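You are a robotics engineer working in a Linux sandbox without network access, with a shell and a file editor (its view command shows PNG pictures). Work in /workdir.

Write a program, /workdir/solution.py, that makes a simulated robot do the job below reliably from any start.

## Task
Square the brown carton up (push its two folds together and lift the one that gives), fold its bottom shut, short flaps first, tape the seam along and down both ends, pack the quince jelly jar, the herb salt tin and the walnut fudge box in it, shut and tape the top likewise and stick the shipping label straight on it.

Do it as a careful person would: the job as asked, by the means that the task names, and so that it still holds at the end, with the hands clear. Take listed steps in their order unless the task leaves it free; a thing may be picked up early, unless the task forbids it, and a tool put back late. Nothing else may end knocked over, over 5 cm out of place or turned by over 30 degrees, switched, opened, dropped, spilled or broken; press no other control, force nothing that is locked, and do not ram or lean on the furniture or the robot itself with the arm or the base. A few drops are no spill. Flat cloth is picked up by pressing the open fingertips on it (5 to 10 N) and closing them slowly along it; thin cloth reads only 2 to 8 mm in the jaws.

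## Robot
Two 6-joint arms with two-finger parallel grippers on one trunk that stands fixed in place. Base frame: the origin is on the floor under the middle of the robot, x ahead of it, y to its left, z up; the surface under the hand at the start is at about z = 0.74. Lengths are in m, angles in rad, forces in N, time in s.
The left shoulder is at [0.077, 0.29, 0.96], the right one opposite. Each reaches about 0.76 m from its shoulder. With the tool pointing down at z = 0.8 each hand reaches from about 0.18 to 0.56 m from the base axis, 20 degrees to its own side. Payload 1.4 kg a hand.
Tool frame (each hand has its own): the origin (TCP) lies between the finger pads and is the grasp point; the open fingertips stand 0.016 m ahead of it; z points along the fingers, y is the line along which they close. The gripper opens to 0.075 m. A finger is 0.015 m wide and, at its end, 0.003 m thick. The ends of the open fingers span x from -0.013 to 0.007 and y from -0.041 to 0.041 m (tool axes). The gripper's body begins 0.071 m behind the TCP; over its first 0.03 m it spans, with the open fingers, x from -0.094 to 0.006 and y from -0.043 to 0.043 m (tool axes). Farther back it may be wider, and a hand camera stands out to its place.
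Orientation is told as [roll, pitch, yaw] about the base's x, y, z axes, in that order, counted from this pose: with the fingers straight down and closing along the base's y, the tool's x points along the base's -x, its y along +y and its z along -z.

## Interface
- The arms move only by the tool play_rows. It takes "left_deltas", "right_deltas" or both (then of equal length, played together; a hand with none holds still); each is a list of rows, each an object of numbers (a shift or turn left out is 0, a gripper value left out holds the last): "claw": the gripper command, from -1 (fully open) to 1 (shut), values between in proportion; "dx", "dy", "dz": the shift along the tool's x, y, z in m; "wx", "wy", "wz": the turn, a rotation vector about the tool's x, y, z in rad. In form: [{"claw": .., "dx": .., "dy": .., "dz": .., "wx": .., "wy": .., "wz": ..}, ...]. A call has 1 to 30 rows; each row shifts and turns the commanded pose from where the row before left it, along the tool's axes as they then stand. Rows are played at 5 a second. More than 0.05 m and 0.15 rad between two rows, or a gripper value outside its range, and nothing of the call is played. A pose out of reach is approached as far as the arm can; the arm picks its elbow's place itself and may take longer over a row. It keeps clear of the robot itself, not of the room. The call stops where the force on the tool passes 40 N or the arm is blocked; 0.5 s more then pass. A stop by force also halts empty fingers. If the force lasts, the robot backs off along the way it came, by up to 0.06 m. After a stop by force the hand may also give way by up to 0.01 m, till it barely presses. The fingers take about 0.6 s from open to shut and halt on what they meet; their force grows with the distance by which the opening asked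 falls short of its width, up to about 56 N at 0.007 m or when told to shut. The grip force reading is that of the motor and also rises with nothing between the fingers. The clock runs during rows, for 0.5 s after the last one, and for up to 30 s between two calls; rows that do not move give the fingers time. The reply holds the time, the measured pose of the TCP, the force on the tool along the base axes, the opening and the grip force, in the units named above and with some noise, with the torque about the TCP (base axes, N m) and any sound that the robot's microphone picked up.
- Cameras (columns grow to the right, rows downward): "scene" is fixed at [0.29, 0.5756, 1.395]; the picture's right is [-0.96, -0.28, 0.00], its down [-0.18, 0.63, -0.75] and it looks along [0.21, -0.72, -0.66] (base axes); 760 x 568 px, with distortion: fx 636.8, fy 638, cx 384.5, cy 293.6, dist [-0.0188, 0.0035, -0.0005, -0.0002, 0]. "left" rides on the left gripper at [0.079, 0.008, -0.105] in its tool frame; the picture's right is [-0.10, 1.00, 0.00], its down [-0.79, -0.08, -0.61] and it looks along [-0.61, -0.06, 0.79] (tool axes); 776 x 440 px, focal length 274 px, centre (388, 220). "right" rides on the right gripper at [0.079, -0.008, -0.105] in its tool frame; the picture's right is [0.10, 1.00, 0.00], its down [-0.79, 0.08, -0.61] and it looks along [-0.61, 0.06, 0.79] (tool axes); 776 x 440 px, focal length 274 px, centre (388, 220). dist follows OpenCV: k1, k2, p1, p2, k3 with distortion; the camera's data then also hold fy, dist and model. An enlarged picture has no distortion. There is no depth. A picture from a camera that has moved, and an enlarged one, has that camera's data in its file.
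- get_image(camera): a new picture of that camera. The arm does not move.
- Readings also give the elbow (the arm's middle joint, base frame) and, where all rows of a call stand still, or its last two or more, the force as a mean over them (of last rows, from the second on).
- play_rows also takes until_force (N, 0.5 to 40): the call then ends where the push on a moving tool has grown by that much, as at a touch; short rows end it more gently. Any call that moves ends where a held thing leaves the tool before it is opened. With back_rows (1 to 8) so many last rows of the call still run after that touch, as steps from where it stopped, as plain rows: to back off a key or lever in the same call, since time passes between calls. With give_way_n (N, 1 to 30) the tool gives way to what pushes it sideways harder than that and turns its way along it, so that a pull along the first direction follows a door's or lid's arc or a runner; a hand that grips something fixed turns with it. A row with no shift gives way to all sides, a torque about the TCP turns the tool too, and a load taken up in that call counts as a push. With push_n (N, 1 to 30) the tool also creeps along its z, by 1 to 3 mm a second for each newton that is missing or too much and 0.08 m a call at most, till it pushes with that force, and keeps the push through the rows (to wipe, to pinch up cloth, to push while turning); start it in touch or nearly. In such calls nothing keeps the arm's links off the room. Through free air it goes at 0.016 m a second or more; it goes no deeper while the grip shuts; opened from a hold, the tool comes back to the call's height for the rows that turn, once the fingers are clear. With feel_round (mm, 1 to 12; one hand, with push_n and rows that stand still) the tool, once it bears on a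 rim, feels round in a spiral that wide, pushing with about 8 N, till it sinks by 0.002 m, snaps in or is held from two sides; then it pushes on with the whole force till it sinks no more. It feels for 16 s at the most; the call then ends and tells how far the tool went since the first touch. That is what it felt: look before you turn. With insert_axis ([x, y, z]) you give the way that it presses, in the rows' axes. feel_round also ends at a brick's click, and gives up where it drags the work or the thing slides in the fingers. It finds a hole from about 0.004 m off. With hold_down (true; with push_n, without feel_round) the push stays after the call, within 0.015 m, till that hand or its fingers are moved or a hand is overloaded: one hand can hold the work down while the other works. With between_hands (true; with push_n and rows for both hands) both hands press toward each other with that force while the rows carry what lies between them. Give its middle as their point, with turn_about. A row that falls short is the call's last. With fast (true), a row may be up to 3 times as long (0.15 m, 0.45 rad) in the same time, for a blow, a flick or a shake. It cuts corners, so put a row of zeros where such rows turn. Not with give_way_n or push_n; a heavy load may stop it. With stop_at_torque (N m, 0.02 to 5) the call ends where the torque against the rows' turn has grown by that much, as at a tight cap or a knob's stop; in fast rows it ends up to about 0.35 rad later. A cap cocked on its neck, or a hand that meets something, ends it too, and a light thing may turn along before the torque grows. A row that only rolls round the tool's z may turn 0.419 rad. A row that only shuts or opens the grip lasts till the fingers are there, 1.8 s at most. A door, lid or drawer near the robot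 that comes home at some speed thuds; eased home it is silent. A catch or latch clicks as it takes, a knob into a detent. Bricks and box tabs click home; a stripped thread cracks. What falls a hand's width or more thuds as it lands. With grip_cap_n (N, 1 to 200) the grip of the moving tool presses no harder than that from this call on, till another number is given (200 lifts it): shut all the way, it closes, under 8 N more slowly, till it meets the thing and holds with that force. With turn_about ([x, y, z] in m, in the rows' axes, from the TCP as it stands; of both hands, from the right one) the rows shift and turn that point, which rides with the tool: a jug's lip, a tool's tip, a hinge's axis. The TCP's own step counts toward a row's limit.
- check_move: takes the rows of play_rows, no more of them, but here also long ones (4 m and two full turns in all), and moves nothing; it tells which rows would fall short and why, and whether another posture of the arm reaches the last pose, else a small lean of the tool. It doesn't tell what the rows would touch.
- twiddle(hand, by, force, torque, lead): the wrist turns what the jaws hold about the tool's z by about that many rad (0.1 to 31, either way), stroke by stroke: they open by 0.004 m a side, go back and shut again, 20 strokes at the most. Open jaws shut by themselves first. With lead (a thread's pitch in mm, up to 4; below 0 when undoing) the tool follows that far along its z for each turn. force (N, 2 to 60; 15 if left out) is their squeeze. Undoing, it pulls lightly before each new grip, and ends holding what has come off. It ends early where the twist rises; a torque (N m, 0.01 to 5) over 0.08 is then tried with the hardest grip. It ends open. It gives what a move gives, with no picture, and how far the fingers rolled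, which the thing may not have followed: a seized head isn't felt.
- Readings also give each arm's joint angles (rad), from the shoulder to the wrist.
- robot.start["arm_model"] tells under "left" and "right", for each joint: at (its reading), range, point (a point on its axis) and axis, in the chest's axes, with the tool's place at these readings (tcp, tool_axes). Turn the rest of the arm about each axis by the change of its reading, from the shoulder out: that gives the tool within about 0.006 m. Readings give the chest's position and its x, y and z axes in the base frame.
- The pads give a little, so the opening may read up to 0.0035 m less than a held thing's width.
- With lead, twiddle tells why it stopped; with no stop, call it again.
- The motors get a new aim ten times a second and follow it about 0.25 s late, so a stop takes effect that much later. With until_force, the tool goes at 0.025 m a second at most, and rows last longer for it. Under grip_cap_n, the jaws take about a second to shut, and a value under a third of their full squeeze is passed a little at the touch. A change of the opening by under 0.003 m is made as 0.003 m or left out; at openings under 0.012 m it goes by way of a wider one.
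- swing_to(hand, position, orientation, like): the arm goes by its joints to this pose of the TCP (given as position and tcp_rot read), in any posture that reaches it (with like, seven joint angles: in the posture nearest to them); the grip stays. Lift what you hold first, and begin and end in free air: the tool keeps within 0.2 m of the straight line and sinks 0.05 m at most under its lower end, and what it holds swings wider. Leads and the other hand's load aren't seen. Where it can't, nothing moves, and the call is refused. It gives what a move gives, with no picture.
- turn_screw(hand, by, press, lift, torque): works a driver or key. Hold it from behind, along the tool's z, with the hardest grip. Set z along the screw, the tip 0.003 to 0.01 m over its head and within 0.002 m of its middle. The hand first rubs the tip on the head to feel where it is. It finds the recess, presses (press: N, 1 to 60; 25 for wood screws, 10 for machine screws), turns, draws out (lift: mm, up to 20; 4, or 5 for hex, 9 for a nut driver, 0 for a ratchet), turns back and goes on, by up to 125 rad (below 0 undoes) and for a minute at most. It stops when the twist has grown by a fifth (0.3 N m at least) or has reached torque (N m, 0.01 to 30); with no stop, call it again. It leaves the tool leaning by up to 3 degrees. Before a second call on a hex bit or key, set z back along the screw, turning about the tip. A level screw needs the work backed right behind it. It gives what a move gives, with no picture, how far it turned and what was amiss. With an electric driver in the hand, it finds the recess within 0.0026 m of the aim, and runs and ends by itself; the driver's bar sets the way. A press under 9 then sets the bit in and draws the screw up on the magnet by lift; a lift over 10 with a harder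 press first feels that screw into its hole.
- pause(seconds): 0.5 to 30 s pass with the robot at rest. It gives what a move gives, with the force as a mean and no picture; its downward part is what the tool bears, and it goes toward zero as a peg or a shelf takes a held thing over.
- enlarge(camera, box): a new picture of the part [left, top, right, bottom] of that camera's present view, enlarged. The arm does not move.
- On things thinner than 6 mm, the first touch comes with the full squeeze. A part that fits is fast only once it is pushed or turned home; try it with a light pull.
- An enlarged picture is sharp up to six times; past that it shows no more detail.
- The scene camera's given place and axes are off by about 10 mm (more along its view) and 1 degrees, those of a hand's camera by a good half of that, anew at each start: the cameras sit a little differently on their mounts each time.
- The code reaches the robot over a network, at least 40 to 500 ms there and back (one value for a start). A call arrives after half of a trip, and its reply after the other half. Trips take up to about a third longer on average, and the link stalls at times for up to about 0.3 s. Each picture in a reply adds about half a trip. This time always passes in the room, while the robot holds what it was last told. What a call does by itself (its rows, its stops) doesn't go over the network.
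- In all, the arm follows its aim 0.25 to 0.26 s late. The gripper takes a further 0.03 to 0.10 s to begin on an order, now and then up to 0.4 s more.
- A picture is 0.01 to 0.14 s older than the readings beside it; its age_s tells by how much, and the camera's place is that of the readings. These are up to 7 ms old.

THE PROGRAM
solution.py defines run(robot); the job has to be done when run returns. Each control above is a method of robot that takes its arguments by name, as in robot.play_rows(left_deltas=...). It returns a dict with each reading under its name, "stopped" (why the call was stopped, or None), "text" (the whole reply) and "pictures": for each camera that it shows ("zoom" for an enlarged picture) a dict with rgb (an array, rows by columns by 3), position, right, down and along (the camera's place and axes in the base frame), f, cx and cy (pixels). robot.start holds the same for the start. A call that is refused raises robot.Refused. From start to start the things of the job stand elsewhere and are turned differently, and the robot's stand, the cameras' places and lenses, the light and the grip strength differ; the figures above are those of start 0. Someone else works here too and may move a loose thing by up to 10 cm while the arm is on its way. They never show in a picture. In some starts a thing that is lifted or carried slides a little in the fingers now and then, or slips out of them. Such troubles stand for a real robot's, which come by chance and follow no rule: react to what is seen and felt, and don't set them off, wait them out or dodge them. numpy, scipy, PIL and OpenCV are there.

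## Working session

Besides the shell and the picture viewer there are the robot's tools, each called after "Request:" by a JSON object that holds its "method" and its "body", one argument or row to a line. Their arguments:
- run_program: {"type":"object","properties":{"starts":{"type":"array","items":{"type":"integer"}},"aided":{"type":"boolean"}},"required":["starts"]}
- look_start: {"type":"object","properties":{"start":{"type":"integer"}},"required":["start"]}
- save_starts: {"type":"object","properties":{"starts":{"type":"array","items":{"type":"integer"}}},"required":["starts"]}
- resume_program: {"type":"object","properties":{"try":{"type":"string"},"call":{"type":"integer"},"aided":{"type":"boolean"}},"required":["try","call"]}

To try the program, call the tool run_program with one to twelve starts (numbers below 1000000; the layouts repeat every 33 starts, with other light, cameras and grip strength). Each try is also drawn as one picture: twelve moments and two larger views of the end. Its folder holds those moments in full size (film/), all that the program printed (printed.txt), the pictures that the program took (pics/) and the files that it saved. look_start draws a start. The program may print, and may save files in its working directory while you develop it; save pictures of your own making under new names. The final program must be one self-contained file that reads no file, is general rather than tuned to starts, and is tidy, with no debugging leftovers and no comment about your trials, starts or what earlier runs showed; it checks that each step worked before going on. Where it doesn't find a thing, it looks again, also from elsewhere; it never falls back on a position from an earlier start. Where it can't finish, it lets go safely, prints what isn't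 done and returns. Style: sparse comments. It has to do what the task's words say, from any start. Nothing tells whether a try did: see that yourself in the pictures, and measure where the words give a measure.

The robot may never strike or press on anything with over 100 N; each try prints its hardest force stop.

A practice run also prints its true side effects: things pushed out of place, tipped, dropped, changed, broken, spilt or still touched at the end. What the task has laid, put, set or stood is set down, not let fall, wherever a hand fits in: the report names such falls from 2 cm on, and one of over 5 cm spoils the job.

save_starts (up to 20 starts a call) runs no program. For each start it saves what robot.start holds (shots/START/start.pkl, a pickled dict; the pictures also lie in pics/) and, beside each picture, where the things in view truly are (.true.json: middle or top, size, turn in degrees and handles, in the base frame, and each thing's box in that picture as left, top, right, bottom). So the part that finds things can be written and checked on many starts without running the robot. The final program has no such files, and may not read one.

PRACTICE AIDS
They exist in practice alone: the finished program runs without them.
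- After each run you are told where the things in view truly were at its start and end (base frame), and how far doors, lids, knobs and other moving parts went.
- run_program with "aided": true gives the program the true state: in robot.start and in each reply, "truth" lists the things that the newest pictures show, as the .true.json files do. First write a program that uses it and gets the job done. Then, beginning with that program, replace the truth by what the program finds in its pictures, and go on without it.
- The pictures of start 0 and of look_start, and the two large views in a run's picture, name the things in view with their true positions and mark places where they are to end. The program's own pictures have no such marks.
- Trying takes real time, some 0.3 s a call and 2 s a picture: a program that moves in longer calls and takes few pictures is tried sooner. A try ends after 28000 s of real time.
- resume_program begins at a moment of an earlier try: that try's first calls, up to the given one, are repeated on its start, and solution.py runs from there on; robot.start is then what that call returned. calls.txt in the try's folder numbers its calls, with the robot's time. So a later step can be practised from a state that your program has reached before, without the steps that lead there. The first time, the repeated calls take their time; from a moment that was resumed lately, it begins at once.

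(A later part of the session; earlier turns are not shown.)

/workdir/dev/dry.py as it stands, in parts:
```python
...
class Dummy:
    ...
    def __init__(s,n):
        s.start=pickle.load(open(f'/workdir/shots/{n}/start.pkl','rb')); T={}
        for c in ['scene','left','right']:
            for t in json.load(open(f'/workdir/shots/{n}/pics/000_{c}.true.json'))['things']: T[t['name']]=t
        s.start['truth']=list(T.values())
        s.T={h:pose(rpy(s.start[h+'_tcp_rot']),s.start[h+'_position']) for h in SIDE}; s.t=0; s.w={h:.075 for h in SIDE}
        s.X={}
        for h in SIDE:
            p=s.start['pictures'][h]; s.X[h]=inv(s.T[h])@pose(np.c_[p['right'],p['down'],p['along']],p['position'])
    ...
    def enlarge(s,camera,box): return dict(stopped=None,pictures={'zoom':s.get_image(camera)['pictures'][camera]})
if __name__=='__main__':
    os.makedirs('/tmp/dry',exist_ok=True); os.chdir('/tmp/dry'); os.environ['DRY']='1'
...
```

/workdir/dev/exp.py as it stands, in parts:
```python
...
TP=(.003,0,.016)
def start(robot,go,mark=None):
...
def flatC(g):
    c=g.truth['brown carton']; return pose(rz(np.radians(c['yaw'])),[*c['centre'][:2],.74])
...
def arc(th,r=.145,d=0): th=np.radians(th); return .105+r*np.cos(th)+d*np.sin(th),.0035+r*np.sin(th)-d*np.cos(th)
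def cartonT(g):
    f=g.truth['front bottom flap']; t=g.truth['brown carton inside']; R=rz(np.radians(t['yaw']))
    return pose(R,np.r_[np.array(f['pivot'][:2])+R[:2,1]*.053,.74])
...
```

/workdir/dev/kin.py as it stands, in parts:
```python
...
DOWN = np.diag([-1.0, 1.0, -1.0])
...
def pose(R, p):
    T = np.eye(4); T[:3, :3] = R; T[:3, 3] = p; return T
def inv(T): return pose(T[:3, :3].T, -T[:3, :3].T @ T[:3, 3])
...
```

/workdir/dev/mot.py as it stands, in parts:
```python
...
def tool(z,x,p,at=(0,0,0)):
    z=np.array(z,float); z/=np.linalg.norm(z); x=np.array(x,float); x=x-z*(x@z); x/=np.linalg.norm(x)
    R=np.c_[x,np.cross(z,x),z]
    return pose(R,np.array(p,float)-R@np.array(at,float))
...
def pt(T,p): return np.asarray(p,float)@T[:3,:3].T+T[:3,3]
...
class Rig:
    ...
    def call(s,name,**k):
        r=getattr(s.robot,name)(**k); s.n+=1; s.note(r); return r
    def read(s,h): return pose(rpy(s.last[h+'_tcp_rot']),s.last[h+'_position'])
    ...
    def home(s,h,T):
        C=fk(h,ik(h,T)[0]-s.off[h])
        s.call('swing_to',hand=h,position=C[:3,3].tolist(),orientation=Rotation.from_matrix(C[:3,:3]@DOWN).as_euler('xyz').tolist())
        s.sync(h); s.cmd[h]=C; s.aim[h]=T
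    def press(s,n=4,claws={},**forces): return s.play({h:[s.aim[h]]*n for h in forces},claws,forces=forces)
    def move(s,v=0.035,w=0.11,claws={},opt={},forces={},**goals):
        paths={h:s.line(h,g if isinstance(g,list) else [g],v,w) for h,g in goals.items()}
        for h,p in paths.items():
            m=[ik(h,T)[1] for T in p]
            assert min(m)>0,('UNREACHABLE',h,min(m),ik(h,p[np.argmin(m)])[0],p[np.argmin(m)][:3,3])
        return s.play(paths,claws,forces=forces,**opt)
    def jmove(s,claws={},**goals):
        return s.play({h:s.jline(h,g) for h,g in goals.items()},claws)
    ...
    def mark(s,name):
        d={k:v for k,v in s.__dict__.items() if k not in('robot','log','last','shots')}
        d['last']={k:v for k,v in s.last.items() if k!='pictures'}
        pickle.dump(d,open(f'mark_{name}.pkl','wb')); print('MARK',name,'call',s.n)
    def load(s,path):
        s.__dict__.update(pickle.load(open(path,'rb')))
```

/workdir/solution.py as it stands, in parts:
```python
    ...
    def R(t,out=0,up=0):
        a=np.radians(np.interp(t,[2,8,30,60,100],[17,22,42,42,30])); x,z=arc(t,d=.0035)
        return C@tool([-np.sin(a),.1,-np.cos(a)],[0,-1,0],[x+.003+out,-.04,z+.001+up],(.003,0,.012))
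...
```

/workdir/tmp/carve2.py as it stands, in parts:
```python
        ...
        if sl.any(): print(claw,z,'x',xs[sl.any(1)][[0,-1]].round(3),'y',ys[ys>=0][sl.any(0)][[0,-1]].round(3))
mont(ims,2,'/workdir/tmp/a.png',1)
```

Request:
{"method": "run_program", "body": {
  "starts": [3],
  "aided": true
}}

```text
start 3: the program crashed; ended at 10 s after 6 calls; force stops 0; side effects: none; picture: runs/021_start3/film.png
truly, at the start (base frame, m): brown carton middle [0.445, -0.167, 0.742], turned -90.0 degrees; quince jelly jar middle [0.446, 0.01, 0.777], turned -90.0 degrees; brown carton inside top [0.398, -0.167, 0.816], turned -90.0 degrees; herb salt tin middle [0.446, 0.11, 0.77], turned -90.0 degrees; walnut fudge box middle [0.317, 0.093, 0.758], turned 64.0 degrees; shipping label middle [0.559, 0.05, 0.815], turned -90.0 degrees; brown carton left bottom flap middle [0.359, -0.135, 0.748], turned to 0.0 degrees (shut 90.0, open 0.0); brown carton front bottom flap middle [0.355, -0.167, 0.742], turned to 0.0 degrees (shut 90.0, open 0.0); brown carton left wall middle [0.445, -0.135, 0.748], turned to 2.0 degrees (shut 90.0, open 0.0); brown carton back bottom flap middle [0.355, -0.312, 0.751], turned to 0.0 degrees (shut 90.0, open 0.0); brown carton right bottom flap middle [0.359, -0.345, 0.744], turned to -0.0 degrees (shut 90.0, open 0.0); brown carton back wall middle [0.445, -0.312, 0.751], turned to 178.0 degrees (shut 90.0, open 0.0); brown carton left top flap middle [0.532, -0.135, 0.748], turned to 0.0 degrees (shut 90.0, open 0.0); brown carton front top flap middle [0.536, -0.167, 0.742], turned to 0.0 degrees (shut 90.0, open 0.0); brown carton right wall middle [0.445, -0.345, 0.744], turned to 2.0 degrees (shut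 90.0, open 0.0); label stand middle [0.589, 0.05, 0.777], turned -90.0 degrees
truly, at the end (base frame, m): brown carton middle [0.445, -0.167, 0.742], turned -90.0 degrees; quince jelly jar middle [0.446, 0.01, 0.777], turned -90.0 degrees; brown carton inside top [0.398, -0.167, 0.816], turned -90.0 degrees; herb salt tin middle [0.446, 0.11, 0.77], turned -90.0 degrees; walnut fudge box middle [0.317, 0.093, 0.758], turned 64.0 degrees; shipping label middle [0.559, 0.05, 0.815], turned -90.0 degrees; brown carton front bottom flap middle [0.355, -0.167, 0.742], turned to 0.0 degrees (shut 90.0, open 0.0); brown carton left bottom flap middle [0.359, -0.135, 0.748], turned to 0.0 degrees (shut 90.0, open 0.0); brown carton right wall middle [0.445, -0.345, 0.744], turned to 2.0 degrees (shut 90.0, open 0.0); brown carton right bottom flap middle [0.359, -0.345, 0.744], turned to -0.0 degrees (shut 90.0, open 0.0); brown carton back wall middle [0.445, -0.312, 0.751], turned to 178.0 degrees (shut 90.0, open 0.0); brown carton back bottom flap middle [0.355, -0.312, 0.751], turned to 0.0 degrees (shut 90.0, open 0.0); red tape gun middle [0.464, -0.54, 0.769], turned 0.0 degrees; brown carton left wall middle [0.445, -0.135, 0.748], turned to 2.0 degrees (shut 90.0, open 0.0); brown carton back top flap middle [0.535, -0.312, 0.751], turned to 0.0 degrees (shut 90.0, open 0.0); brown carton front top flap middle [0.536, -0.167, 0.742], turned to 0.0 degrees (shut 90.0, open 0.0)
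truly, parts that move: brown carton left bottom flap turns from 90 (shut) to 0 (open) degrees: 0 at the start, 0 to 0 on the way, 0 at the end; brown carton front bottom flap turns from 90 (shut) to 0 (open) degrees: 0 at the start, 0 to 0 on the way, 0 at the end; brown carton left wall turns from 90 (shut) to 0 (open) degrees: 2 at the start, 2 to 2 on the way, 2 at the end; brown carton back bottom flap turns from 90 (shut) to 0 (open) degrees: 0 at the start, 0 to 0 on the way, 0 at the end; brown carton right bottom flap turns from 90 (shut) to 0 (open) degrees: -0 at the start, -0 to -0 on the way, -0 at the end; brown carton back wall turns from 90 (shut) to 0 (open) degrees: 178 at the start, 178 to 178 on the way, 178 at the end; brown carton left top flap turns from 90 (shut) to 0 (open) degrees: 0 at the start, 0 to 0 on the way, 0 at the end; brown carton front top flap turns from 90 (shut) to 0 (open) degrees: 0 at the start, 0 to 0 on the way, 0 at the end
Traceback (most recent call last):
  File "solution.py", line 3, in run
    def run(robot): start(robot,go)
                    ~~~~~^^^^^^^^^^
  File "/workdir/dev/exp.py", line 10, in start
    try: go(g)
         ~~^^^
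  File "solution.py", line 13, in go
    g.move(left=L(-.136,.007),right=R(2,.006),v=.005); rel(g,'before')
                                                       ~~~^^^^^^^^^^^^
  File "/workdir/dev/exp.py", line 29, in rel
    g.pic(cam); C=cartonT(g); o=f"[{g.n}] {tag}"
                  ~~~~~~~^^^
  File "/workdir/dev/exp.py", line 25, in cartonT
    f=g.truth['front bottom flap']; t=g.truth['brown carton inside']; R=rz(np.radians(t['yaw']))
                                      ~~~~~~~^^^^^^^^^^^^^^^^^^^^^^^
KeyError: 'brown carton inside'
```

```bash
cd /workdir && python3 - <<'E'
s=open('dev/exp.py').read()
a=s.index('def cartonT'); 
s=s[:a]+'''def fresh(g):
    n=max(t['n'] for t in g.truth.values() if 'now' in t); return {k:t for k,t in g.truth.items() if t['n']==n}
def theta(g):
    n,w=max((v['n'],v['now'] if 'back' not in k else round(180-v['now'],1)) for k,v in g.truth.items() if 'wall' in k); return w
def cartonT(g):
    th=np.radians(theta(g)); u=np.array([np.cos(th),0,np.sin(th)]); n=np.array([np.sin(th),0,-np.cos(th)]); X=np.array([1.,0,0]); Y=np.array([0,1.,0])
    mid={'front':np.array([0,0,.00175]),'right':[.105,0,.0035]+.0725*u+.00175*n,'back':[0,0,.00525]+.145*u,'left':[-.105,0,.0035]+.0725*u-.00175*n}
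    ax={'front':-X,'right':-u,'back':X,'left':u}; P=[];Q=[];A=[];B=[]
    for k,t in fresh(g).items():
        w=k.split()
        if k=='brown carton': P.append(mid['front']); Q.append(t['centre'])
        elif w[-1]=='wall': P.append(mid[w[0]]); Q.append(t['centre']); A.append(-Y); B.append(t['axis'])
        elif w[-1]=='flap':
            s=1 if w[1]=='top' else -1
            P.append(mid[w[0]]+Y*s*(.053 if w[0] in('front','back') else .049)); Q.append(t['pivot']); A.append(-s*ax[w[0]]); B.append(t['axis'])
    P,Q=np.array(P),np.array(Q); R=Rotation.align_vectors(np.r_[Q-Q.mean(0),np.array(B)*.07],np.r_[P-P.mean(0),np.array(A)*.07])[0].as_matrix()
    return pose(R,Q.mean(0)-R@P.mean(0))
def flaps(g): return ' '.join(f"{k.split()[0][0]}{k.split()[1][0]}={t['now']:.0f}" for k,t in sorted(fresh(g).items(),key=lambda a:a[0].split()[::-1]) if 'flap' in k and abs(t['now'])>1.5)
def rel(g,tag,hands=HANDS,cam='scene'):
    g.pic(cam); C=cartonT(g); o=f"[{g.n}] {tag}"
    for h in hands: o+=f" {h[0]}:{np.round(pt(inv(C)@g.now(h),TP)*1000).astype(int)} e={np.round(C[:3,:3].T@(g.now(h)-g.aim[h])[:3,3]*1000).astype(int)}"
    print(o,'c',C[:3,3].round(3),np.round(Rotation.from_matrix(C[:3,:3]).as_euler('xyz',degrees=True)).astype(int),'wall',theta(g),flaps(g))
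'''
open('dev/exp.py','w').write(s)
E
python3 dev/dry.py 3 | tail -2
```

```text
[37] later l:[  -8 -117  -37] e=[-29   2 -40] r:[232 -41  88] e=[ 3 -2 -4] c [ 0.445 -0.167  0.74 ] [  0   0 -90] wall 2.0 
dry ok 37.8
```

Request:
{"method": "run_program", "body": {
  "starts": [3],
  "aided": true
}}

```text
start 3: the program ran to its end; ended at 43 s after 37 calls; force stops 0; side effects: parcel front bottom is still touched; parcel left bottom is still touched; picture: runs/022_start3/film.png
truly, at the start (base frame, m): brown carton middle [0.445, -0.167, 0.742], turned -90.0 degrees; quince jelly jar middle [0.446, 0.01, 0.777], turned -90.0 degrees; brown carton inside top [0.398, -0.167, 0.816], turned -90.0 degrees; herb salt tin middle [0.446, 0.11, 0.77], turned -90.0 degrees; walnut fudge box middle [0.317, 0.093, 0.758], turned 64.0 degrees; shipping label middle [0.559, 0.05, 0.815], turned -90.0 degrees; brown carton left bottom flap middle [0.359, -0.135, 0.748], turned to 0.0 degrees (shut 90.0, open 0.0); brown carton front bottom flap middle [0.355, -0.167, 0.742], turned to 0.0 degrees (shut 90.0, open 0.0); brown carton left wall middle [0.445, -0.135, 0.748], turned to 2.0 degrees (shut 90.0, open 0.0); brown carton back bottom flap middle [0.355, -0.312, 0.751], turned to 0.0 degrees (shut 90.0, open 0.0); brown carton right bottom flap middle [0.359, -0.345, 0.744], turned to -0.0 degrees (shut 90.0, open 0.0); brown carton back wall middle [0.445, -0.312, 0.751], turned to 178.0 degrees (shut 90.0, open 0.0); brown carton left top flap middle [0.532, -0.135, 0.748], turned to 0.0 degrees (shut 90.0, open 0.0); brown carton front top flap middle [0.536, -0.167, 0.742], turned to 0.0 degrees (shut 90.0, open 0.0); brown carton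 right wall middle [0.445, -0.345, 0.744], turned to 2.0 degrees (shut 90.0, open 0.0); label stand middle [0.589, 0.05, 0.777], turned -90.0 degrees
truly, at the end (base frame, m): quince jelly jar middle [0.446, 0.01, 0.777], turned -90.0 degrees; brown carton inside top [0.403, -0.165, 0.816], turned -90.0 degrees; herb salt tin middle [0.446, 0.11, 0.77], turned -90.0 degrees; shipping label middle [0.559, 0.05, 0.815], turned -90.0 degrees; brown carton front bottom flap middle [0.36, -0.165, 0.742], turned to -0.2 degrees (shut 90.0, open 0.0); brown carton left bottom flap middle [0.364, -0.133, 0.748], turned to 0.6 degrees (shut 90.0, open 0.0); brown carton right bottom flap middle [0.365, -0.343, 0.744], turned to -0.0 degrees (shut 90.0, open 0.0); brown carton right wall middle [0.451, -0.343, 0.744], turned to 2.0 degrees (shut 90.0, open 0.0); brown carton back bottom flap middle [0.361, -0.31, 0.751], turned to 0.0 degrees (shut 90.0, open 0.0); brown carton left wall middle [0.45, -0.132, 0.748], turned to 2.0 degrees (shut 90.0, open 0.0); brown carton back wall middle [0.451, -0.31, 0.751], turned to 178.0 degrees (shut 90.0, open 0.0); red tape gun middle [0.464, -0.54, 0.769], turned 0.0 degrees; brown carton right top flap middle [0.537, -0.342, 0.744], turned to 0.0 degrees (shut 90.0, open 0.0); brown carton back top flap middle [0.541, -0.31, 0.751], turned to 0.0 degrees (shut 90.0, open 0.0); brown carton left top flap middle [0.536, -0.132, 0.748], turned to 0.0 degrees (shut 90.0, open 0.0); label stand middle [0.589, 0.05, 0.777], turned -90.0 degrees
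truly, parts that move: brown carton left bottom flap turns from 90 (shut) to 0 (open) degrees: 0 at the start, 0 to 0.6 on the way, 0.6 at the end; brown carton front bottom flap turns from 90 (shut) to 0 (open) degrees: 0 at the start, -0.3 to 0 on the way, -0.2 at the end; brown carton left wall turns from 90 (shut) to 0 (open) degrees: 2 at the start, 2 to 2 on the way, 2 at the end; brown carton back bottom flap turns from 90 (shut) to 0 (open) degrees: 0 at the start, 0 to 0 on the way, 0 at the end; brown carton right bottom flap turns from 90 (shut) to 0 (open) degrees: -0 at the start, -0 to -0 on the way, -0 at the end; brown carton back wall turns from 90 (shut) to 0 (open) degrees: 178 at the start, 178 to 178 on the way, 178 at the end; brown carton left top flap turns from 90 (shut) to 0 (open) degrees: 0 at the start, 0 to 0 on the way, 0 at the end; brown carton front top flap turns from 90 (shut) to 0 (open) degrees: 0 at the start, 0 to 0.1 on the way, 0.1 at the end
[6] before l:[  24 -137    8] e=[1 0 0] r:[257 -41   2] e=[-1 -1  0] c [ 0.445 -0.167  0.74 ] [  0   0 -90] wall 2.0 
[8] in l:[  24 -124    9] e=[ 0 -3  1] r:[257 -40   2] e=[-1 -1  0] c [ 0.447 -0.167  0.74 ] [  0   0 -91] wall 2.0 
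[10] pin l:[  22 -124    5] e=[-1 -3  1] r:[257 -40   2] e=[-1 -1  0] c [ 0.448 -0.167  0.74 ] [  0   0 -91] wall 2.0 
[12] pin2 l:[  22 -123    3] e=[-2 -2 -1] r:[257 -40   1] e=[-1 -1 -1] c [ 0.448 -0.167  0.74 ] [  0   0 -91] wall 2.0 
[15] touch l:[  21 -123    3] e=[-2 -2 -1] r:[251 -44   1] e=[-1 -3 -2] c [ 0.448 -0.167  0.74 ] [  0   0 -91] wall 2.0 
MARK pinned call 15
[17] arc 10 l:[  22 -124    3] e=[-2  0 -1] r:[234 -52  29] e=[-17  -6   6] c [ 0.45  -0.165  0.74 ] [  0   0 -90] wall 2.0 
[19] arc 20 l:[  22 -124    3] e=[-2  0 -1] r:[228 -51  57] e=[-16  -5   9] c [ 0.45  -0.165  0.74 ] [  0   0 -90] wall 2.0 
[21] arc 30 l:[  22 -124    3] e=[-2  0 -1] r:[218 -51  82] e=[-15  -5  11] c [ 0.45  -0.165  0.74 ] [  0   0 -90] wall 2.0 
[23] arc 45 l:[  22 -124    3] e=[-2  0 -1] r:[197 -53 108] e=[-14  -8   5] c [ 0.45  -0.165  0.74 ] [  0   0 -90] wall 2.0 
[25] arc 60 l:[  22 -124    3] e=[-2  0 -1] r:[171 -52 129] e=[-11  -7   3] c [ 0.45  -0.165  0.74 ] [  0   0 -90] wall 2.0 
[27] arc 75 l:[  22 -124    3] e=[-2  0 -1] r:[137 -51 142] e=[-10  -6   1] c [ 0.45  -0.165  0.74 ] [  0   0 -90] wall 2.0 
[29] arc 90 l:[  22 -124    3] e=[-2  0 -1] r:[102 -51 147] e=[-8 -7  1] c [ 0.45  -0.165  0.74 ] [  0   0 -90] wall 2.0 
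MARK arc90 call 29
[33] no ff l:[  22 -124    3] e=[-2  0 -1] r:[108 -48 143] e=[-3 -4 -3] c [ 0.45  -0.165  0.74 ] [  0   0 -90] wall 2.0 
[35] let go l:[  22 -124    3] e=[-2  0 -1] r:[230 -44  94] e=[0 2 1] c [ 0.45  -0.165  0.74 ] [  0   0 -90] wall 2.0 
[37] later l:[  22 -124    3] e=[-2  0 -1] r:[231 -45  93] e=[1 1 1] c [ 0.45  -0.165  0.74 ] [  0   0 -90] wall 2.0
```

```bash
cd /workdir && cat > tmp/lay.py <<'E'
import sys,json; sys.path.insert(0,'/workdir/dev')
from vis import *
def truth(n):
    T={}
    for c in ['scene','left','right']:
        for t in json.load(open(f'/workdir/shots/{n}/pics/000_{c}.true.json'))['things']: T[t['name']]=t
    return T
if __name__=='__main__':
  ims=[]; S=230
  for n in range(33):
    T=truth(n); im=np.full((int(.95*S),int(1.25*S),3),255,np.uint8)
    px=lambda P:np.round(np.c_[(.5-P[:,1])*S,(.9-P[:,0])*S]).astype(np.int32)
    def rect(c,yaw,lo,hi,col):
        P=pt(pose(rz(np.radians(yaw)),[c[0],c[1],0]),[[lo[0],lo[1],0],[hi[0],lo[1],0],[hi[0],hi[1],0],[lo[0],hi[1],0]]); cv2.fillPoly(im,[px(P)],col)
    rect((0,0),0,(-.05,-.38),(.16,.38),(200,200,200))
    for y in (.3,-.3): cv2.circle(im,tuple(px(np.array([[.06,y]]))[0].tolist()),4,(0,0,0),-1)
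    for k,t in T.items():
        if k=='brown carton': rect(t['centre'],t['yaw'],(-.105,-.126),(.25,.126),(90,160,210)); rect(t['centre'],t['yaw'],(-.105,-.053),(.105,.053),(60,120,170))
        elif 'size' in t and 'centre' in t:
            col={'qu':(0,0,150),'he':(0,130,0),'wa':(150,0,120),'sh':(230,230,0),'la':(0,0,0),'re':(0,0,255)}.get(k[:2],(128,128,128)); s=np.array(t['size'][:2])/2
            rect(t['centre'],t['yaw'],-s,s,col)
    cv2.putText(im,str(n),(4,16),0,.55,(0,0,0),1); cv2.rectangle(im,(0,0),im.shape[1::-1],(0,0,0),1); ims.append(im)
  ims+= [ims[0]*0]*2
  cv2.imwrite('tmp/a.png',np.vstack([np.hstack(ims[i:i+5]) for i in range(0,35,5)]))
E
python3 tmp/lay.py
```

```text
(no output)
```

View /workdir/tmp/a.png

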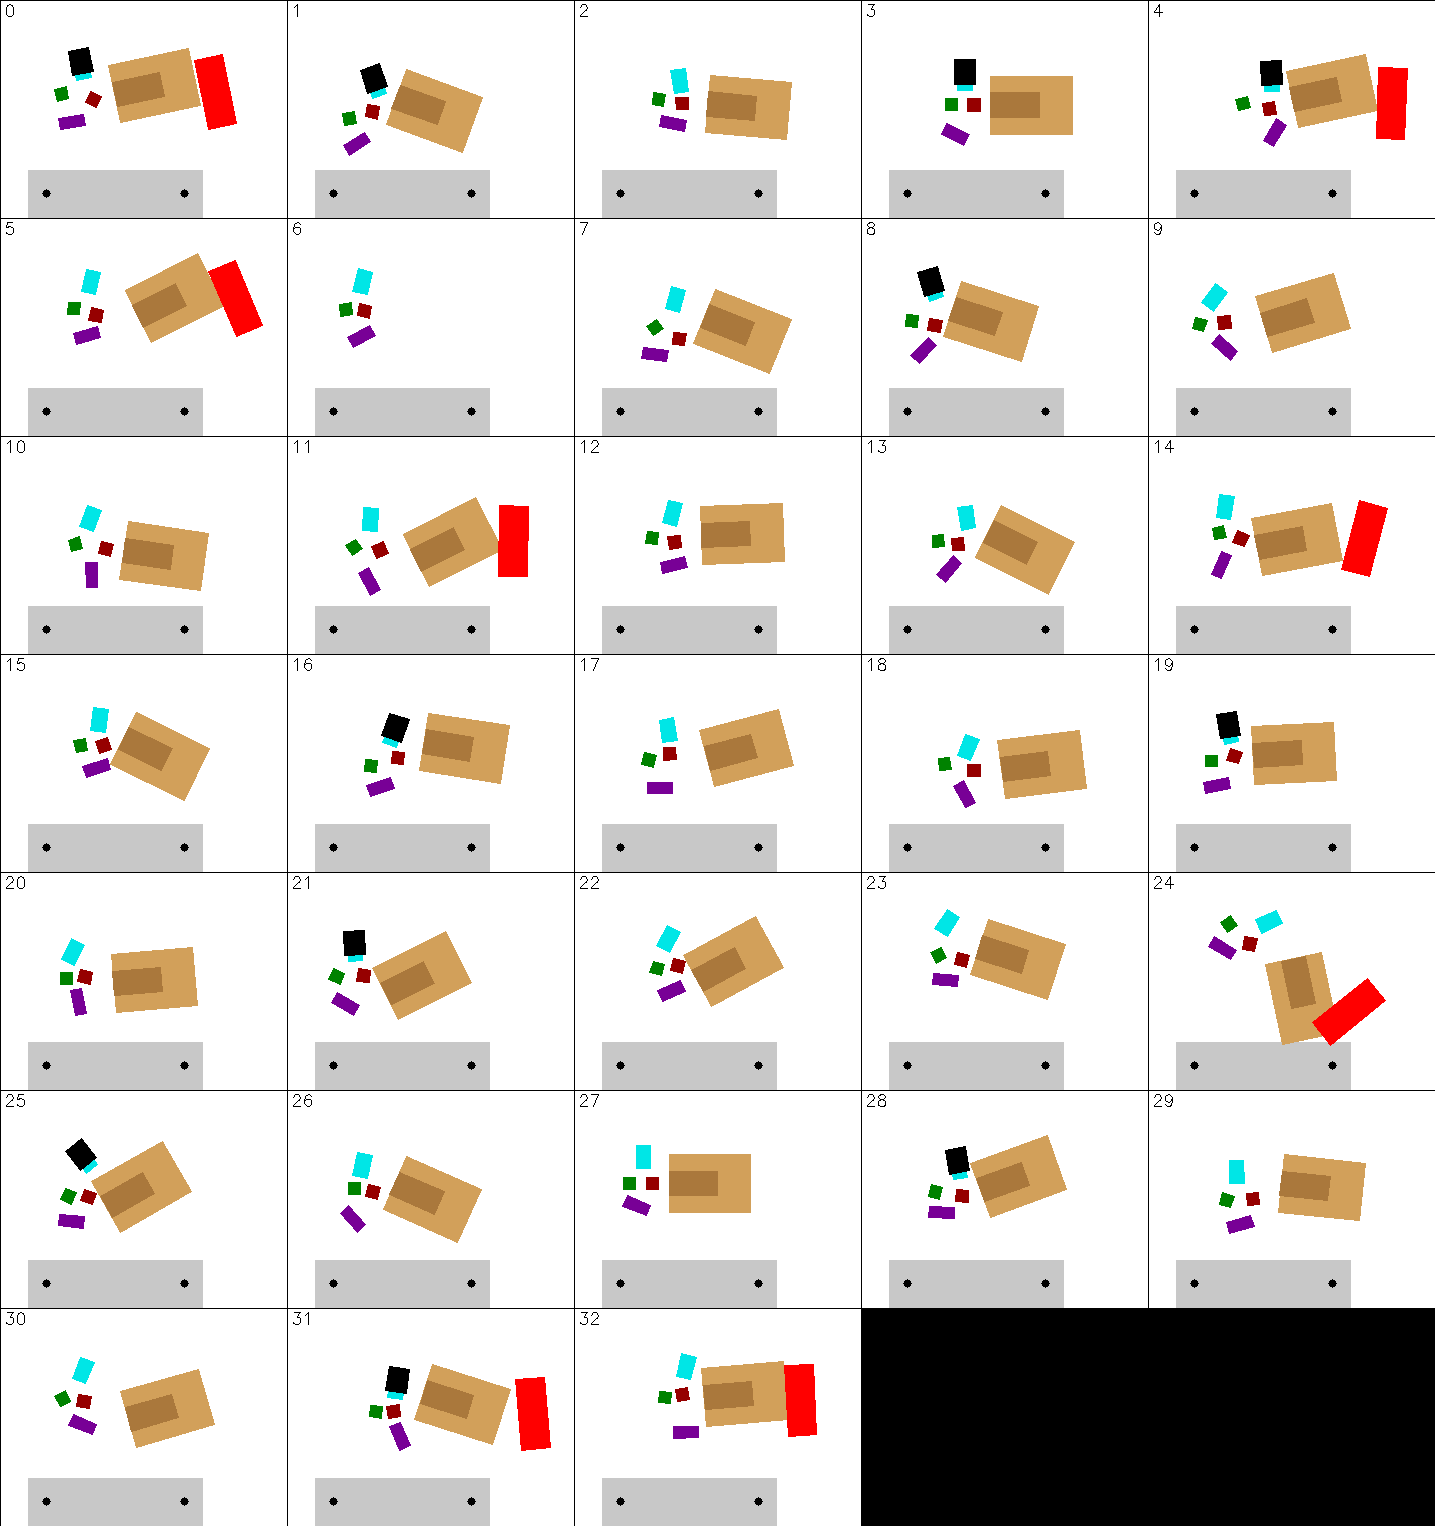

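```bash
cd /workdir
cat > solution.py <<'E'
import sys; sys.path.insert(0,'/workdir/dev')
from exp import *
def run(robot): start(robot,go,'/workdir/runs/022_start3/mark_pinned.pkl')
def go(g):
    C=cartonT(g); ex=C[:3,0]; ey=C[:3,1]
    def R(t,out=0,up=0):
        a=np.radians(np.interp(t,[2,5,18,100],[22,23,40,40])); x,z=arc(t,np.interp(t,[15,50],[.145,.128]),d=.0035)
        return C@tool([-np.sin(a),0,-np.cos(a)],[0,-1,0],[x+out,-.025,z+up],(.003,-.0375,.011))
    g.at['right']=np.array([.003,-.0375,.011])
    g.press(right=0*ez); g.move(right=tr(0,0,.03)@g.aim['right']); g.move(right=R(2,.008,.025),claws={'right':-1})
    g.move(right=R(2,.006),v=.006); rel(g,'down')
    g.move(right=R(2),v=.005,forces={'right':-3.5*ex-1*ey}); rel(g,'touch'); g.pic('right')
    for a,b,S in ((2,30,3.5),(30,60,2.5),(60,90,2)):
        g.move(right=[R(t) for t in np.linspace(a,b,12)[1:]],v=.012,w=.08,forces={'right':-S*ex-.28*S*ey}); rel(g,f'arc {b}')
        if theta(g)<10: return
    g.mark('arc90'); g.pic('left'); g.pic('right')
    g.press(right=0*ez); rel(g,'no ff')
    g.move(right=[R(t,.01) for t in np.linspace(90,40,6)],v=.01); rel(g,'let go')
    g.call('pause',seconds=3); rel(g,'later')
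E
python3 dev/dry.py 3 | tail -3
```

```text
[22] touch l:[  -7 -120  -37] e=[-29   2 -40] r:[189 -35  23] e=[-23 -10   8] c [ 0.448 -0.167  0.74 ] [  0   0 -91] wall 2.0 
[25] arc 30 l:[  -7 -120  -37] e=[-29   2 -40] r:[172 -36 105] e=[-22 -10  14] c [ 0.448 -0.167  0.74 ] [  0   0 -91] wall 2.0 
dry ok 10.600000000000001
```

Request:
{"method": "resume_program", "body": {
  "try": "022_start3",
  "call": 15,
  "aided": true
}}

```text
start 3: the program ran to its end; ended at 30 s after 10 calls; force stops 0; side effects: parcel right is still touched; parcel back bottom is still touched; parcel front bottom is still touched; picture: runs/023_start3/film.png
truly, at the start (base frame, m): brown carton middle [0.445, -0.167, 0.742], turned -90.0 degrees; quince jelly jar middle [0.446, 0.01, 0.777], turned -90.0 degrees; brown carton inside top [0.398, -0.167, 0.816], turned -90.0 degrees; herb salt tin middle [0.446, 0.11, 0.77], turned -90.0 degrees; walnut fudge box middle [0.317, 0.093, 0.758], turned 64.0 degrees; shipping label middle [0.559, 0.05, 0.815], turned -90.0 degrees; brown carton left bottom flap middle [0.359, -0.135, 0.748], turned to 0.0 degrees (shut 90.0, open 0.0); brown carton front bottom flap middle [0.355, -0.167, 0.742], turned to 0.0 degrees (shut 90.0, open 0.0); brown carton left wall middle [0.445, -0.135, 0.748], turned to 2.0 degrees (shut 90.0, open 0.0); brown carton back bottom flap middle [0.355, -0.312, 0.751], turned to 0.0 degrees (shut 90.0, open 0.0); brown carton right bottom flap middle [0.359, -0.345, 0.744], turned to -0.0 degrees (shut 90.0, open 0.0); brown carton back wall middle [0.445, -0.312, 0.751], turned to 178.0 degrees (shut 90.0, open 0.0); brown carton left top flap middle [0.532, -0.135, 0.748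], turned to 0.0 degrees (shut 90.0, open 0.0); brown carton front top flap middle [0.536, -0.167, 0.742], turned to 0.0 degrees (shut 90.0, open 0.0); brown carton right wall middle [0.445, -0.345, 0.744], turned to 2.0 degrees (shut 90.0, open 0.0); label stand middle [0.589, 0.05, 0.777], turned -90.0 degrees
truly, at the end (base frame, m): brown carton middle [0.446, -0.152, 0.794], turned -89.0 degrees; quince jelly jar middle [0.446, 0.01, 0.777], turned -90.0 degrees; brown carton inside top [0.375, -0.149, 0.847], turned -89.0 degrees; herb salt tin middle [0.446, 0.11, 0.77], turned -90.0 degrees; walnut fudge box middle [0.317, 0.093, 0.758], turned 64.0 degrees; shipping label middle [0.559, 0.05, 0.815], turned -90.0 degrees; brown carton front bottom flap middle [0.361, -0.155, 0.762], turned to -0.2 degrees (shut 90.0, open 0.0); brown carton right wall middle [0.447, -0.329, 0.809], turned to 2.2 degrees (shut 90.0, open 0.0); brown carton left bottom flap middle [0.362, -0.122, 0.767], turned to 0.6 degrees (shut 90.0, open 0.0); brown carton back wall middle [0.444, -0.295, 0.813], turned to 177.8 degrees (shut 90.0, open 0.0); brown carton right bottom flap middle [0.367, -0.332, 0.779], turned to -0.1 degrees (shut 90.0, open 0.0); brown carton back bottom flap middle [0.36, -0.299, 0.781], turned to 0.5 degrees (shut 90.0, open 0.0); brown carton back top flap middle [0.529, -0.292, 0.845], turned to 0.0 degrees (shut 90.0, open 0.0); brown carton left wall middle [0.443, -0.119, 0.797], turned to 2.2 degrees (shut 90.0, open 0.0); red tape gun middle [0.464, -0.54, 0.769], turned 0.0 degrees; brown carton front top flap middle [0.53, -0.148, 0.825], turned to 0.0 degrees (shut 90.0, open 0.0)
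truly, parts that move: brown carton left bottom flap turns from 90 (shut) to 0 (open) degrees: 0 at the start, 0 to 0.6 on the way, 0.6 at the end; brown carton front bottom flap turns from 90 (shut) to 0 (open) degrees: 0 at the start, -0.2 to 0 on the way, -0.2 at the end; brown carton left wall turns from 90 (shut) to 0 (open) degrees: 2 at the start, 2 to 2.2 on the way, 2.2 at the end; brown carton back bottom flap turns from 90 (shut) to 0 (open) degrees: 0 at the start, 0 to 0.5 on the way, 0.5 at the end; brown carton right bottom flap turns from 90 (shut) to 0 (open) degrees: -0 at the start, -0.1 to -0 on the way, -0.1 at the end; brown carton back wall turns from 90 (shut) to 0 (open) degrees: 178 at the start, 177.8 to 178 on the way, 177.8 at the end; brown carton left top flap turns from 90 (shut) to 0 (open) degrees: 0 at the start, 0 to 0 on the way, 0 at the end; brown carton front top flap turns from 90 (shut) to 0 (open) degrees: 0 at the start, 0 to 0.1 on the way, 0 at the end
[20] down l:[  22 -123    3] e=[-2 -2 -1] r:[219 -28  14] e=[-1 -2 -1] c [ 0.448 -0.167  0.74 ] [  0   0 -91] wall 2.0 
[22] touch l:[  22 -123    3] e=[-2 -2 -1] r:[212 -29  15] e=[-2 -3  0] c [ 0.448 -0.167  0.74 ] [  0   0 -91] wall 2.0 
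[25] arc 30 l:[  29 -132   -8] e=[-4 -2 -3] r:[215 -23  23] e=[ 4 -4 -7] c [ 0.446 -0.152  0.792] [ 21  -4 -89] wall 2.2
```

```bash
cd /workdir && sed -i 's/\[x+out,-.025,z+up\]/[x+out-.0035*np.cos(np.radians(t)),-.09,z+up]/; s/-3.5\*ex-1\*ey/-3*ex-.4*ey/; s/((2,30,3.5),(30,60,2.5),(60,90,2))/((2,10,3),(10,20,3),(20,35,2.5),(35,60,2),(60,90,1.5))/; s/-.28\*S\*ey/-.1*S*ey/; s/theta(g)<10/theta(g)<4/' solution.py && python3 dev/dry.py 3 | tail -1
```

```text
dry ok 9.799999999999999
```

Request:
{"method": "resume_program", "body": {
  "try": "022_start3",
  "call": 15,
  "aided": true
}}

```text
start 3: the program ran to its end; ended at 29 s after 10 calls; force stops 0; side effects: parcel front bottom is still touched; parcel left bottom is still touched; picture: runs/024_start3/film.png
truly, at the start (base frame, m): brown carton middle [0.445, -0.167, 0.742], turned -90.0 degrees; quince jelly jar middle [0.446, 0.01, 0.777], turned -90.0 degrees; brown carton inside top [0.398, -0.167, 0.816], turned -90.0 degrees; herb salt tin middle [0.446, 0.11, 0.77], turned -90.0 degrees; walnut fudge box middle [0.317, 0.093, 0.758], turned 64.0 degrees; shipping label middle [0.559, 0.05, 0.815], turned -90.0 degrees; brown carton left bottom flap middle [0.359, -0.135, 0.748], turned to 0.0 degrees (shut 90.0, open 0.0); brown carton front bottom flap middle [0.355, -0.167, 0.742], turned to 0.0 degrees (shut 90.0, open 0.0); brown carton left wall middle [0.445, -0.135, 0.748], turned to 2.0 degrees (shut 90.0, open 0.0); brown carton back bottom flap middle [0.355, -0.312, 0.751], turned to 0.0 degrees (shut 90.0, open 0.0); brown carton right bottom flap middle [0.359, -0.345, 0.744], turned to -0.0 degrees (shut 90.0, open 0.0); brown carton back wall middle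 [0.445, -0.312, 0.751], turned to 178.0 degrees (shut 90.0, open 0.0); brown carton left top flap middle [0.532, -0.135, 0.748], turned to 0.0 degrees (shut 90.0, open 0.0); brown carton front top flap middle [0.536, -0.167, 0.742], turned to 0.0 degrees (shut 90.0, open 0.0); brown carton right wall middle [0.445, -0.345, 0.744], turned to 2.0 degrees (shut 90.0, open 0.0); label stand middle [0.589, 0.05, 0.777], turned -90.0 degrees
truly, at the end (base frame, m): quince jelly jar middle [0.446, 0.01, 0.777], turned -90.0 degrees; brown carton inside top [0.404, -0.165, 0.817], turned -89.0 degrees; herb salt tin middle [0.446, 0.11, 0.77], turned -90.0 degrees; walnut fudge box middle [0.317, 0.093, 0.758], turned 64.0 degrees; shipping label middle [0.559, 0.05, 0.815], turned -90.0 degrees; brown carton front bottom flap middle [0.361, -0.165, 0.742], turned to -0.8 degrees (shut 90.0, open 0.0); brown carton right bottom flap middle [0.367, -0.342, 0.747], turned to 1.3 degrees (shut 90.0, open 0.0); brown carton left bottom flap middle [0.364, -0.132, 0.749], turned to 0.8 degrees (shut 90.0, open 0.0); brown carton back bottom flap middle [0.362, -0.31, 0.754], turned to -1.3 degrees (shut 90.0, open 0.0); brown carton right wall middle [0.453, -0.342, 0.745], turned to 2.5 degrees (shut 90.0, open 0.0); brown carton back wall middle [0.452, -0.309, 0.752], turned to 177.5 degrees (shut 90.0, open 0.0); brown carton left wall middle [0.45, -0.131, 0.749], turned to 2.5 degrees (shut 90.0, open 0.0); brown carton back top flap middle [0.543, -0.308, 0.752], turned to 0.0 degrees (shut 90.0, open 0.0); red tape gun middle [0.464, -0.54, 0.769], turned 0.0 degrees; brown carton left top flap middle [0.537, -0.13, 0.749], turned to 0.0 degrees (shut 90.0, open 0.0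); label stand middle [0.589, 0.05, 0.777], turned -90.0 degrees
truly, parts that move: brown carton left bottom flap turns from 90 (shut) to 0 (open) degrees: 0 at the start, 0 to 0.9 on the way, 0.8 at the end; brown carton front bottom flap turns from 90 (shut) to 0 (open) degrees: 0 at the start, -0.9 to 0 on the way, -0.8 at the end; brown carton left wall turns from 90 (shut) to 0 (open) degrees: 2 at the start, 2 to 2.5 on the way, 2.5 at the end; brown carton back bottom flap turns from 90 (shut) to 0 (open) degrees: 0 at the start, -1.3 to 0 on the way, -1.3 at the end; brown carton right bottom flap turns from 90 (shut) to 0 (open) degrees: -0 at the start, -0 to 1.3 on the way, 1.3 at the end; brown carton back wall turns from 90 (shut) to 0 (open) degrees: 178 at the start, 177.5 to 178 on the way, 177.5 at the end; brown carton left top flap turns from 90 (shut) to 0 (open) degrees: 0 at the start, 0 to 0 on the way, 0 at the end; brown carton front top flap turns from 90 (shut) to 0 (open) degrees: 0 at the start, 0 to 0 on the way, 0 at the end
[20] down l:[  22 -123    3] e=[-2 -2 -1] r:[215 -93  15] e=[-1 -2  0] c [ 0.449 -0.167  0.74 ] [  0   0 -91] wall 2.0 
[22] touch l:[  22 -123    3] e=[-2 -2 -1] r:[210 -93  15] e=[ 0 -2  0] c [ 0.449 -0.167  0.74 ] [  0   0 -91] wall 2.0 
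[25] arc 10 l:[  22 -124    3] e=[-2  1 -1] r:[ 199 -102   43] e=[-12  -4   3] c [ 0.451 -0.164  0.741] [  0   0 -89] wall 2.5
```

```bash
cd /workdir
cat > solution.py <<'E'
import sys; sys.path.insert(0,'/workdir/dev')
from exp import *
def run(robot): start(robot,go,'/workdir/runs/019_start3/mark_pinned.pkl')
def go(g):
    C=cartonT(g); ex=C[:3,0]; ey=C[:3,1]
    def R(t,out=0,up=0):
        a=np.radians(np.interp(t,[2,5,18,100],[22,23,40,40])); x,z=arc(t,np.interp(t,[15,50],[.145,.128]),d=.0035)
        return C@tool([-np.sin(a),0,-np.cos(a)],[0,-1,0],[x+out,-.035,z+up],(.003,-.0375,.011))
    def L(x,z): return C@tool([.3,.2,-1],[-.5,-.85,0],[x,-.04,z],TP)
    g.at['right']=np.array([.003,-.0375,.011])
    g.press(right=0*ez); g.move(right=tr(0,-.005,.03)@g.aim['right']); g.move(right=R(2,.008,.025),claws={'right':-1})
    g.move(right=R(2,.006),v=.006); rel(g,'down')
    g.move(right=R(2),v=.005,forces={'right':-2*ex-.5*ey}); rel(g,'touch')
    for a,b in ((2,8),(8,17)):
        g.move(right=[R(t) for t in np.linspace(a,b,12)[1:]],v=.012,w=.08); rel(g,f'arc {b}')
        if theta(g)<4: return
    g.press(right=0*ez); rel(g,'no squeeze')
    g.press(left=0*ez); rel(g,'no pin force')
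    g.move(left=tr(-.012,0,.008)@g.aim['left'],v=.005); rel(g,'pin off')
    g.move(left=tr(-.01,.02,.04)@g.aim['left']); g.move(left=[L(-.125,.06),L(-.125,.015)]); g.move(left=[L(-.12,.002),L(-.11,.001)],v=.006); rel(g,'left fold'); g.pic('right')
    g.mark('fold')
    if theta(g)<3: return
    for a,b in ((17,25),(25,40),(40,60),(60,90)):
        g.move(right=[R(t) for t in np.linspace(a,b,12)[1:]],v=.012,w=.08,forces={'right':-3*ex,'left':3*ex-ez}); rel(g,f'arc {b}')
        if theta(g)<4: return
    g.mark('arc90'); g.pic('left'); g.pic('right')
    g.press(right=0*ez,left=0*ez); rel(g,'no ff')
    g.move(right=[R(t,.01) for t in np.linspace(90,40,6)],v=.01); rel(g,'let go')
    g.call('pause',seconds=3); rel(g,'later')
E
sed 's/theta(g)<[34]/0/' solution.py > /tmp/s.py; cp solution.py /tmp/keep.py; cp /tmp/s.py solution.py; python3 dev/dry.py 3 | tail -1; cp /tmp/keep.py solution.py
```

```text
dry ok 39.300000000000004
```

Request:
{"method": "resume_program", "body": {
  "try": "019_start3",
  "call": 13,
  "aided": true
}}

```text
start 3: the program ran to its end; ended at 43 s after 22 calls; force stops 0; side effects: parcel left is still touched; picture: runs/025_start3/film.png
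truly, at the start (base frame, m): brown carton middle [0.445, -0.167, 0.742], turned -90.0 degrees; quince jelly jar middle [0.446, 0.01, 0.777], turned -90.0 degrees; brown carton inside top [0.398, -0.167, 0.816], turned -90.0 degrees; herb salt tin middle [0.446, 0.11, 0.77], turned -90.0 degrees; walnut fudge box middle [0.317, 0.093, 0.758], turned 64.0 degrees; shipping label middle [0.559, 0.05, 0.815], turned -90.0 degrees; brown carton left bottom flap middle [0.359, -0.135, 0.748], turned to 0.0 degrees (shut 90.0, open 0.0); brown carton front bottom flap middle [0.355, -0.167, 0.742], turned to 0.0 degrees (shut 90.0, open 0.0); brown carton left wall middle [0.445, -0.135, 0.748], turned to 2.0 degrees (shut 90.0, open 0.0); brown carton back bottom flap middle [0.355, -0.312, 0.751], turned to 0.0 degrees (shut 90.0, open 0.0); brown carton right bottom flap middle [0.359, -0.345, 0.744], turned to -0.0 degrees (shut 90.0, open 0.0); brown carton back wall middle [0.445, -0.312, 0.751], turned to 178.0 degrees (shut 90.0, open 0.0); brown carton left top flap middle [0.532, -0.135, 0.748], turned to 0.0 degrees (shut 90.0, open 0.0); brown carton front top flap middle [0.536, -0.167, 0.742], turned to 0.0 degrees (shut 90.0, open 0.0); brown carton right wall middle [0.445, -0.345, 0.744], turned to 2.0 degrees (shut 90.0, open 0.0); label stand middle [0.589, 0.05, 0.777], turned -90.0 degrees
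truly, at the end (base frame, m): quince jelly jar middle [0.446, 0.01, 0.777], turned -90.0 degrees; brown carton inside top [0.397, -0.163, 0.816], turned -90.0 degrees; walnut fudge box middle [0.317, 0.093, 0.758], turned 64.0 degrees; shipping label middle [0.559, 0.05, 0.815], turned -90.0 degrees; brown carton left wall middle [0.444, -0.13, 0.748], turned to 2.0 degrees (shut 90.0, open 0.0); brown carton right wall middle [0.445, -0.34, 0.744], turned to 2.0 degrees (shut 90.0, open 0.0); brown carton left bottom flap middle [0.358, -0.131, 0.748], turned to 0.0 degrees (shut 90.0, open 0.0); brown carton right bottom flap middle [0.359, -0.341, 0.744], turned to -0.1 degrees (shut 90.0, open 0.0); brown carton back wall middle [0.445, -0.308, 0.751], turned to 178.0 degrees (shut 90.0, open 0.0); brown carton back bottom flap middle [0.355, -0.308, 0.751], turned to 0.1 degrees (shut 90.0, open 0.0); brown carton front bottom flap middle [0.354, -0.163, 0.742], turned to 0.2 degrees (shut 90.0, open 0.0); brown carton right top flap middle [0.531, -0.34, 0.744], turned to 0.0 degrees (shut 90.0, open 0.0); brown carton left top flap middle [0.53, -0.13, 0.748], turned to 0.0 degrees (shut 90.0, open 0.0); brown carton back top flap middle [0.535, -0.307, 0.751], turned to 0.0 degrees (shut 90.0, open 0.0); brown carton front top flap middle [0.534, -0.162, 0.742], turned to 0.1 degrees (shut 90.0, open 0.0); red tape gun middle [0.464, -0.54, 0.769], turned 0.0 degrees
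truly, parts that move: brown carton left bottom flap turns from 90 (shut) to 0 (open) degrees: 0 at the start, 0 to 0.9 on the way, 0 at the end; brown carton front bottom flap turns from 90 (shut) to 0 (open) degrees: 0 at the start, -0.4 to 0.2 on the way, 0.2 at the end; brown carton left wall turns from 90 (shut) to 0 (open) degrees: 2 at the start, 2 to 12.6 on the way, 2 at the end; brown carton back bottom flap turns from 90 (shut) to 0 (open) degrees: 0 at the start, 0 to 0.1 on the way, 0.1 at the end; brown carton right bottom flap turns from 90 (shut) to 0 (open) degrees: -0 at the start, -0.1 to -0 on the way, -0.1 at the end; brown carton back wall turns from 90 (shut) to 0 (open) degrees: 178 at the start, 167.4 to 178 on the way, 178 at the end; brown carton left top flap turns from 90 (shut) to 0 (open) degrees: 0 at the start, 0 to 0 on the way, 0 at the end; brown carton front top flap turns from 90 (shut) to 0 (open) degrees: 0 at the start, 0 to 0.1 on the way, 0.1 at the end
[18] down l:[  16 -126    4] e=[-1 -4  0] r:[219 -37  15] e=[-1 -1  0] c [ 0.446 -0.167  0.74 ] [  0   0 -90] wall 2.0 
[20] touch l:[  16 -126    4] e=[-1 -4  0] r:[212 -36  15] e=[-1  0  0] c [ 0.446 -0.167  0.74 ] [  0   0 -90] wall 2.0 
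[22] arc 8 l:[  16 -126    4] e=[-1 -4  0] r:[213 -36  30] e=[ 0 -1 -2] c [ 0.446 -0.167  0.74 ] [  0   0 -90] wall 7.2 
[24] arc 17 l:[  17 -126    3] e=[-1 -4  0] r:[215 -35  51] e=[ 2 -2 -6] c [ 0.446 -0.167  0.747] [  3   0 -90] wall 12.6 
[26] no squeeze l:[  17 -126    4] e=[-1 -4  0] r:[216 -35  51] e=[ 4 -2 -6] c [ 0.446 -0.167  0.747] [  3   0 -90] wall 12.6 
[28] no pin force l:[  17 -125    5] e=[-1 -3  1] r:[216 -35  52] e=[ 4 -2 -6] c [ 0.446 -0.167  0.746] [  2   0 -90] wall 12.6 
[30] pin off l:[  19 -129    6] e=[-1  4 -1] r:[220 -36  42] e=[ 4 -1 -6] c [ 0.445 -0.165  0.745] [  0  -2 -90] wall 7.8 
[34] left fold l:[-108  -37    2] e=[-2  1  1] r:[218 -36  57] e=[ 2  0 -5] c [ 0.444 -0.163  0.74 ] [  0   0 -90] wall 2.0 
MARK fold call 35
```

```bash
cd /workdir && cat > solution.py <<'E'
import sys; sys.path.insert(0,'/workdir/dev')
from exp import *
def run(robot): start(robot,go)
def go(g):
    C=flatC(g); ex=C[:3,0]; ey=C[:3,1]
    def P(y,z): return C@tool([.45,.15,-1],[-.55,.83,0],[.0,y,z],(.006,0,.016))
    def R(t,out=0,up=0,y=-.072):
        a=np.radians(np.interp(t,[2,5,18,100],[22,23,40,40])); x,z=arc(t,np.interp(t,[15,50],[.145,.128])-.0035*(y<-.05),d=.0035)
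        return C@tool([-np.sin(a),0,-np.cos(a)],[0,-1,0],[x+out,y,z+up],(.003,-.0375,.011))
    def L(x,z): return C@tool([.3,.2,-1],[-.5,-.85,0],[x,-.035,z],TP)
    g.at['right']=np.array([.003,-.0375,.011])
    g.home('left',pose(DOWN,[.33,.1,.95])); g.home('right',pose(DOWN,[.33,-.25,.95]))
    g.jmove(left=P(-.14,.08),right=R(2,.01,.1),claws={'left':1,'right':-1})
    g.move(left=P(-.138,.012),right=R(2,.01,.015))
    g.move(left=P(-.136,.007),right=R(2,.006),v=.005); rel(g,'before')
    g.move(left=P(-.119,.007),v=.005); rel(g,'in')
    g.move(left=P(-.12,.003),v=.005,forces={'left':-7*ez}); rel(g,'pin'); g.pic('left'); C=cartonT(g)
    g.move(right=R(2),v=.005,forces={'right':-2*ex-.4*ey}); rel(g,'touch')
    for a,b in ((2,12),(12,22),(22,32)):
        g.move(right=[R(t) for t in np.linspace(a,b,12)[1:]],v=.012,w=.08); rel(g,f'arc {b}')
        if theta(g)<4: return
    g.move(right=[R(t,.004) for t in np.linspace(32,14,6)[1:]],v=.01,forces={'right':0*ez}); rel(g,'lowered')
    g.press(left=0*ez)
    g.move(left=P(-.14,.02),v=.01); rel(g,'pin off')
    g.mark('cracked'); C=cartonT(g); t=theta(g)
    g.move(left=P(-.15,.05),right=R(t,.01,-.008,-.02)); g.jmove(left=L(-.125,.06)); g.move(left=L(-.125,.015)); g.move(left=[L(-.12,.002),L(-.11,.001)],right=R(t,0,0,-.02),v=.006); rel(g,'left fold'); g.pic('right')
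    for a,b,S in ((t,t+15,4),(t+15,60,2),(60,90,1),(90,100,1)):
        g.move(right=[R(t,y=-.02) for t in np.linspace(a,b,12)[1:]],v=.012,w=.08,forces={'right':-S*ex,'left':S*ex-ez}); rel(g,f'arc {b}')
        if theta(g)<4: return
    g.mark('arc100'); g.pic('left'); g.pic('right')
    g.press(right=0*ez,left=0*ez); rel(g,'no ff')
    g.move(right=[R(t,.01,y=-.02) for t in np.linspace(100,50,6)],v=.01); rel(g,'let go')
    g.call('pause',seconds=3); rel(g,'later')
E
cat > tmp/dry.sh <<'E'
#!/bin/bash
cd /workdir; cp solution.py /tmp/keep.py; sed -i 's/theta(g)<[0-9]*/0/' solution.py; python3 dev/dry.py ${1:-3} 2>&1 | tail -${2:-1} | cut -c1-400; cp /tmp/keep.py solution.py
E
chmod +x tmp/dry.sh; tmp/dry.sh
```

```text
dry ok 56.0
```

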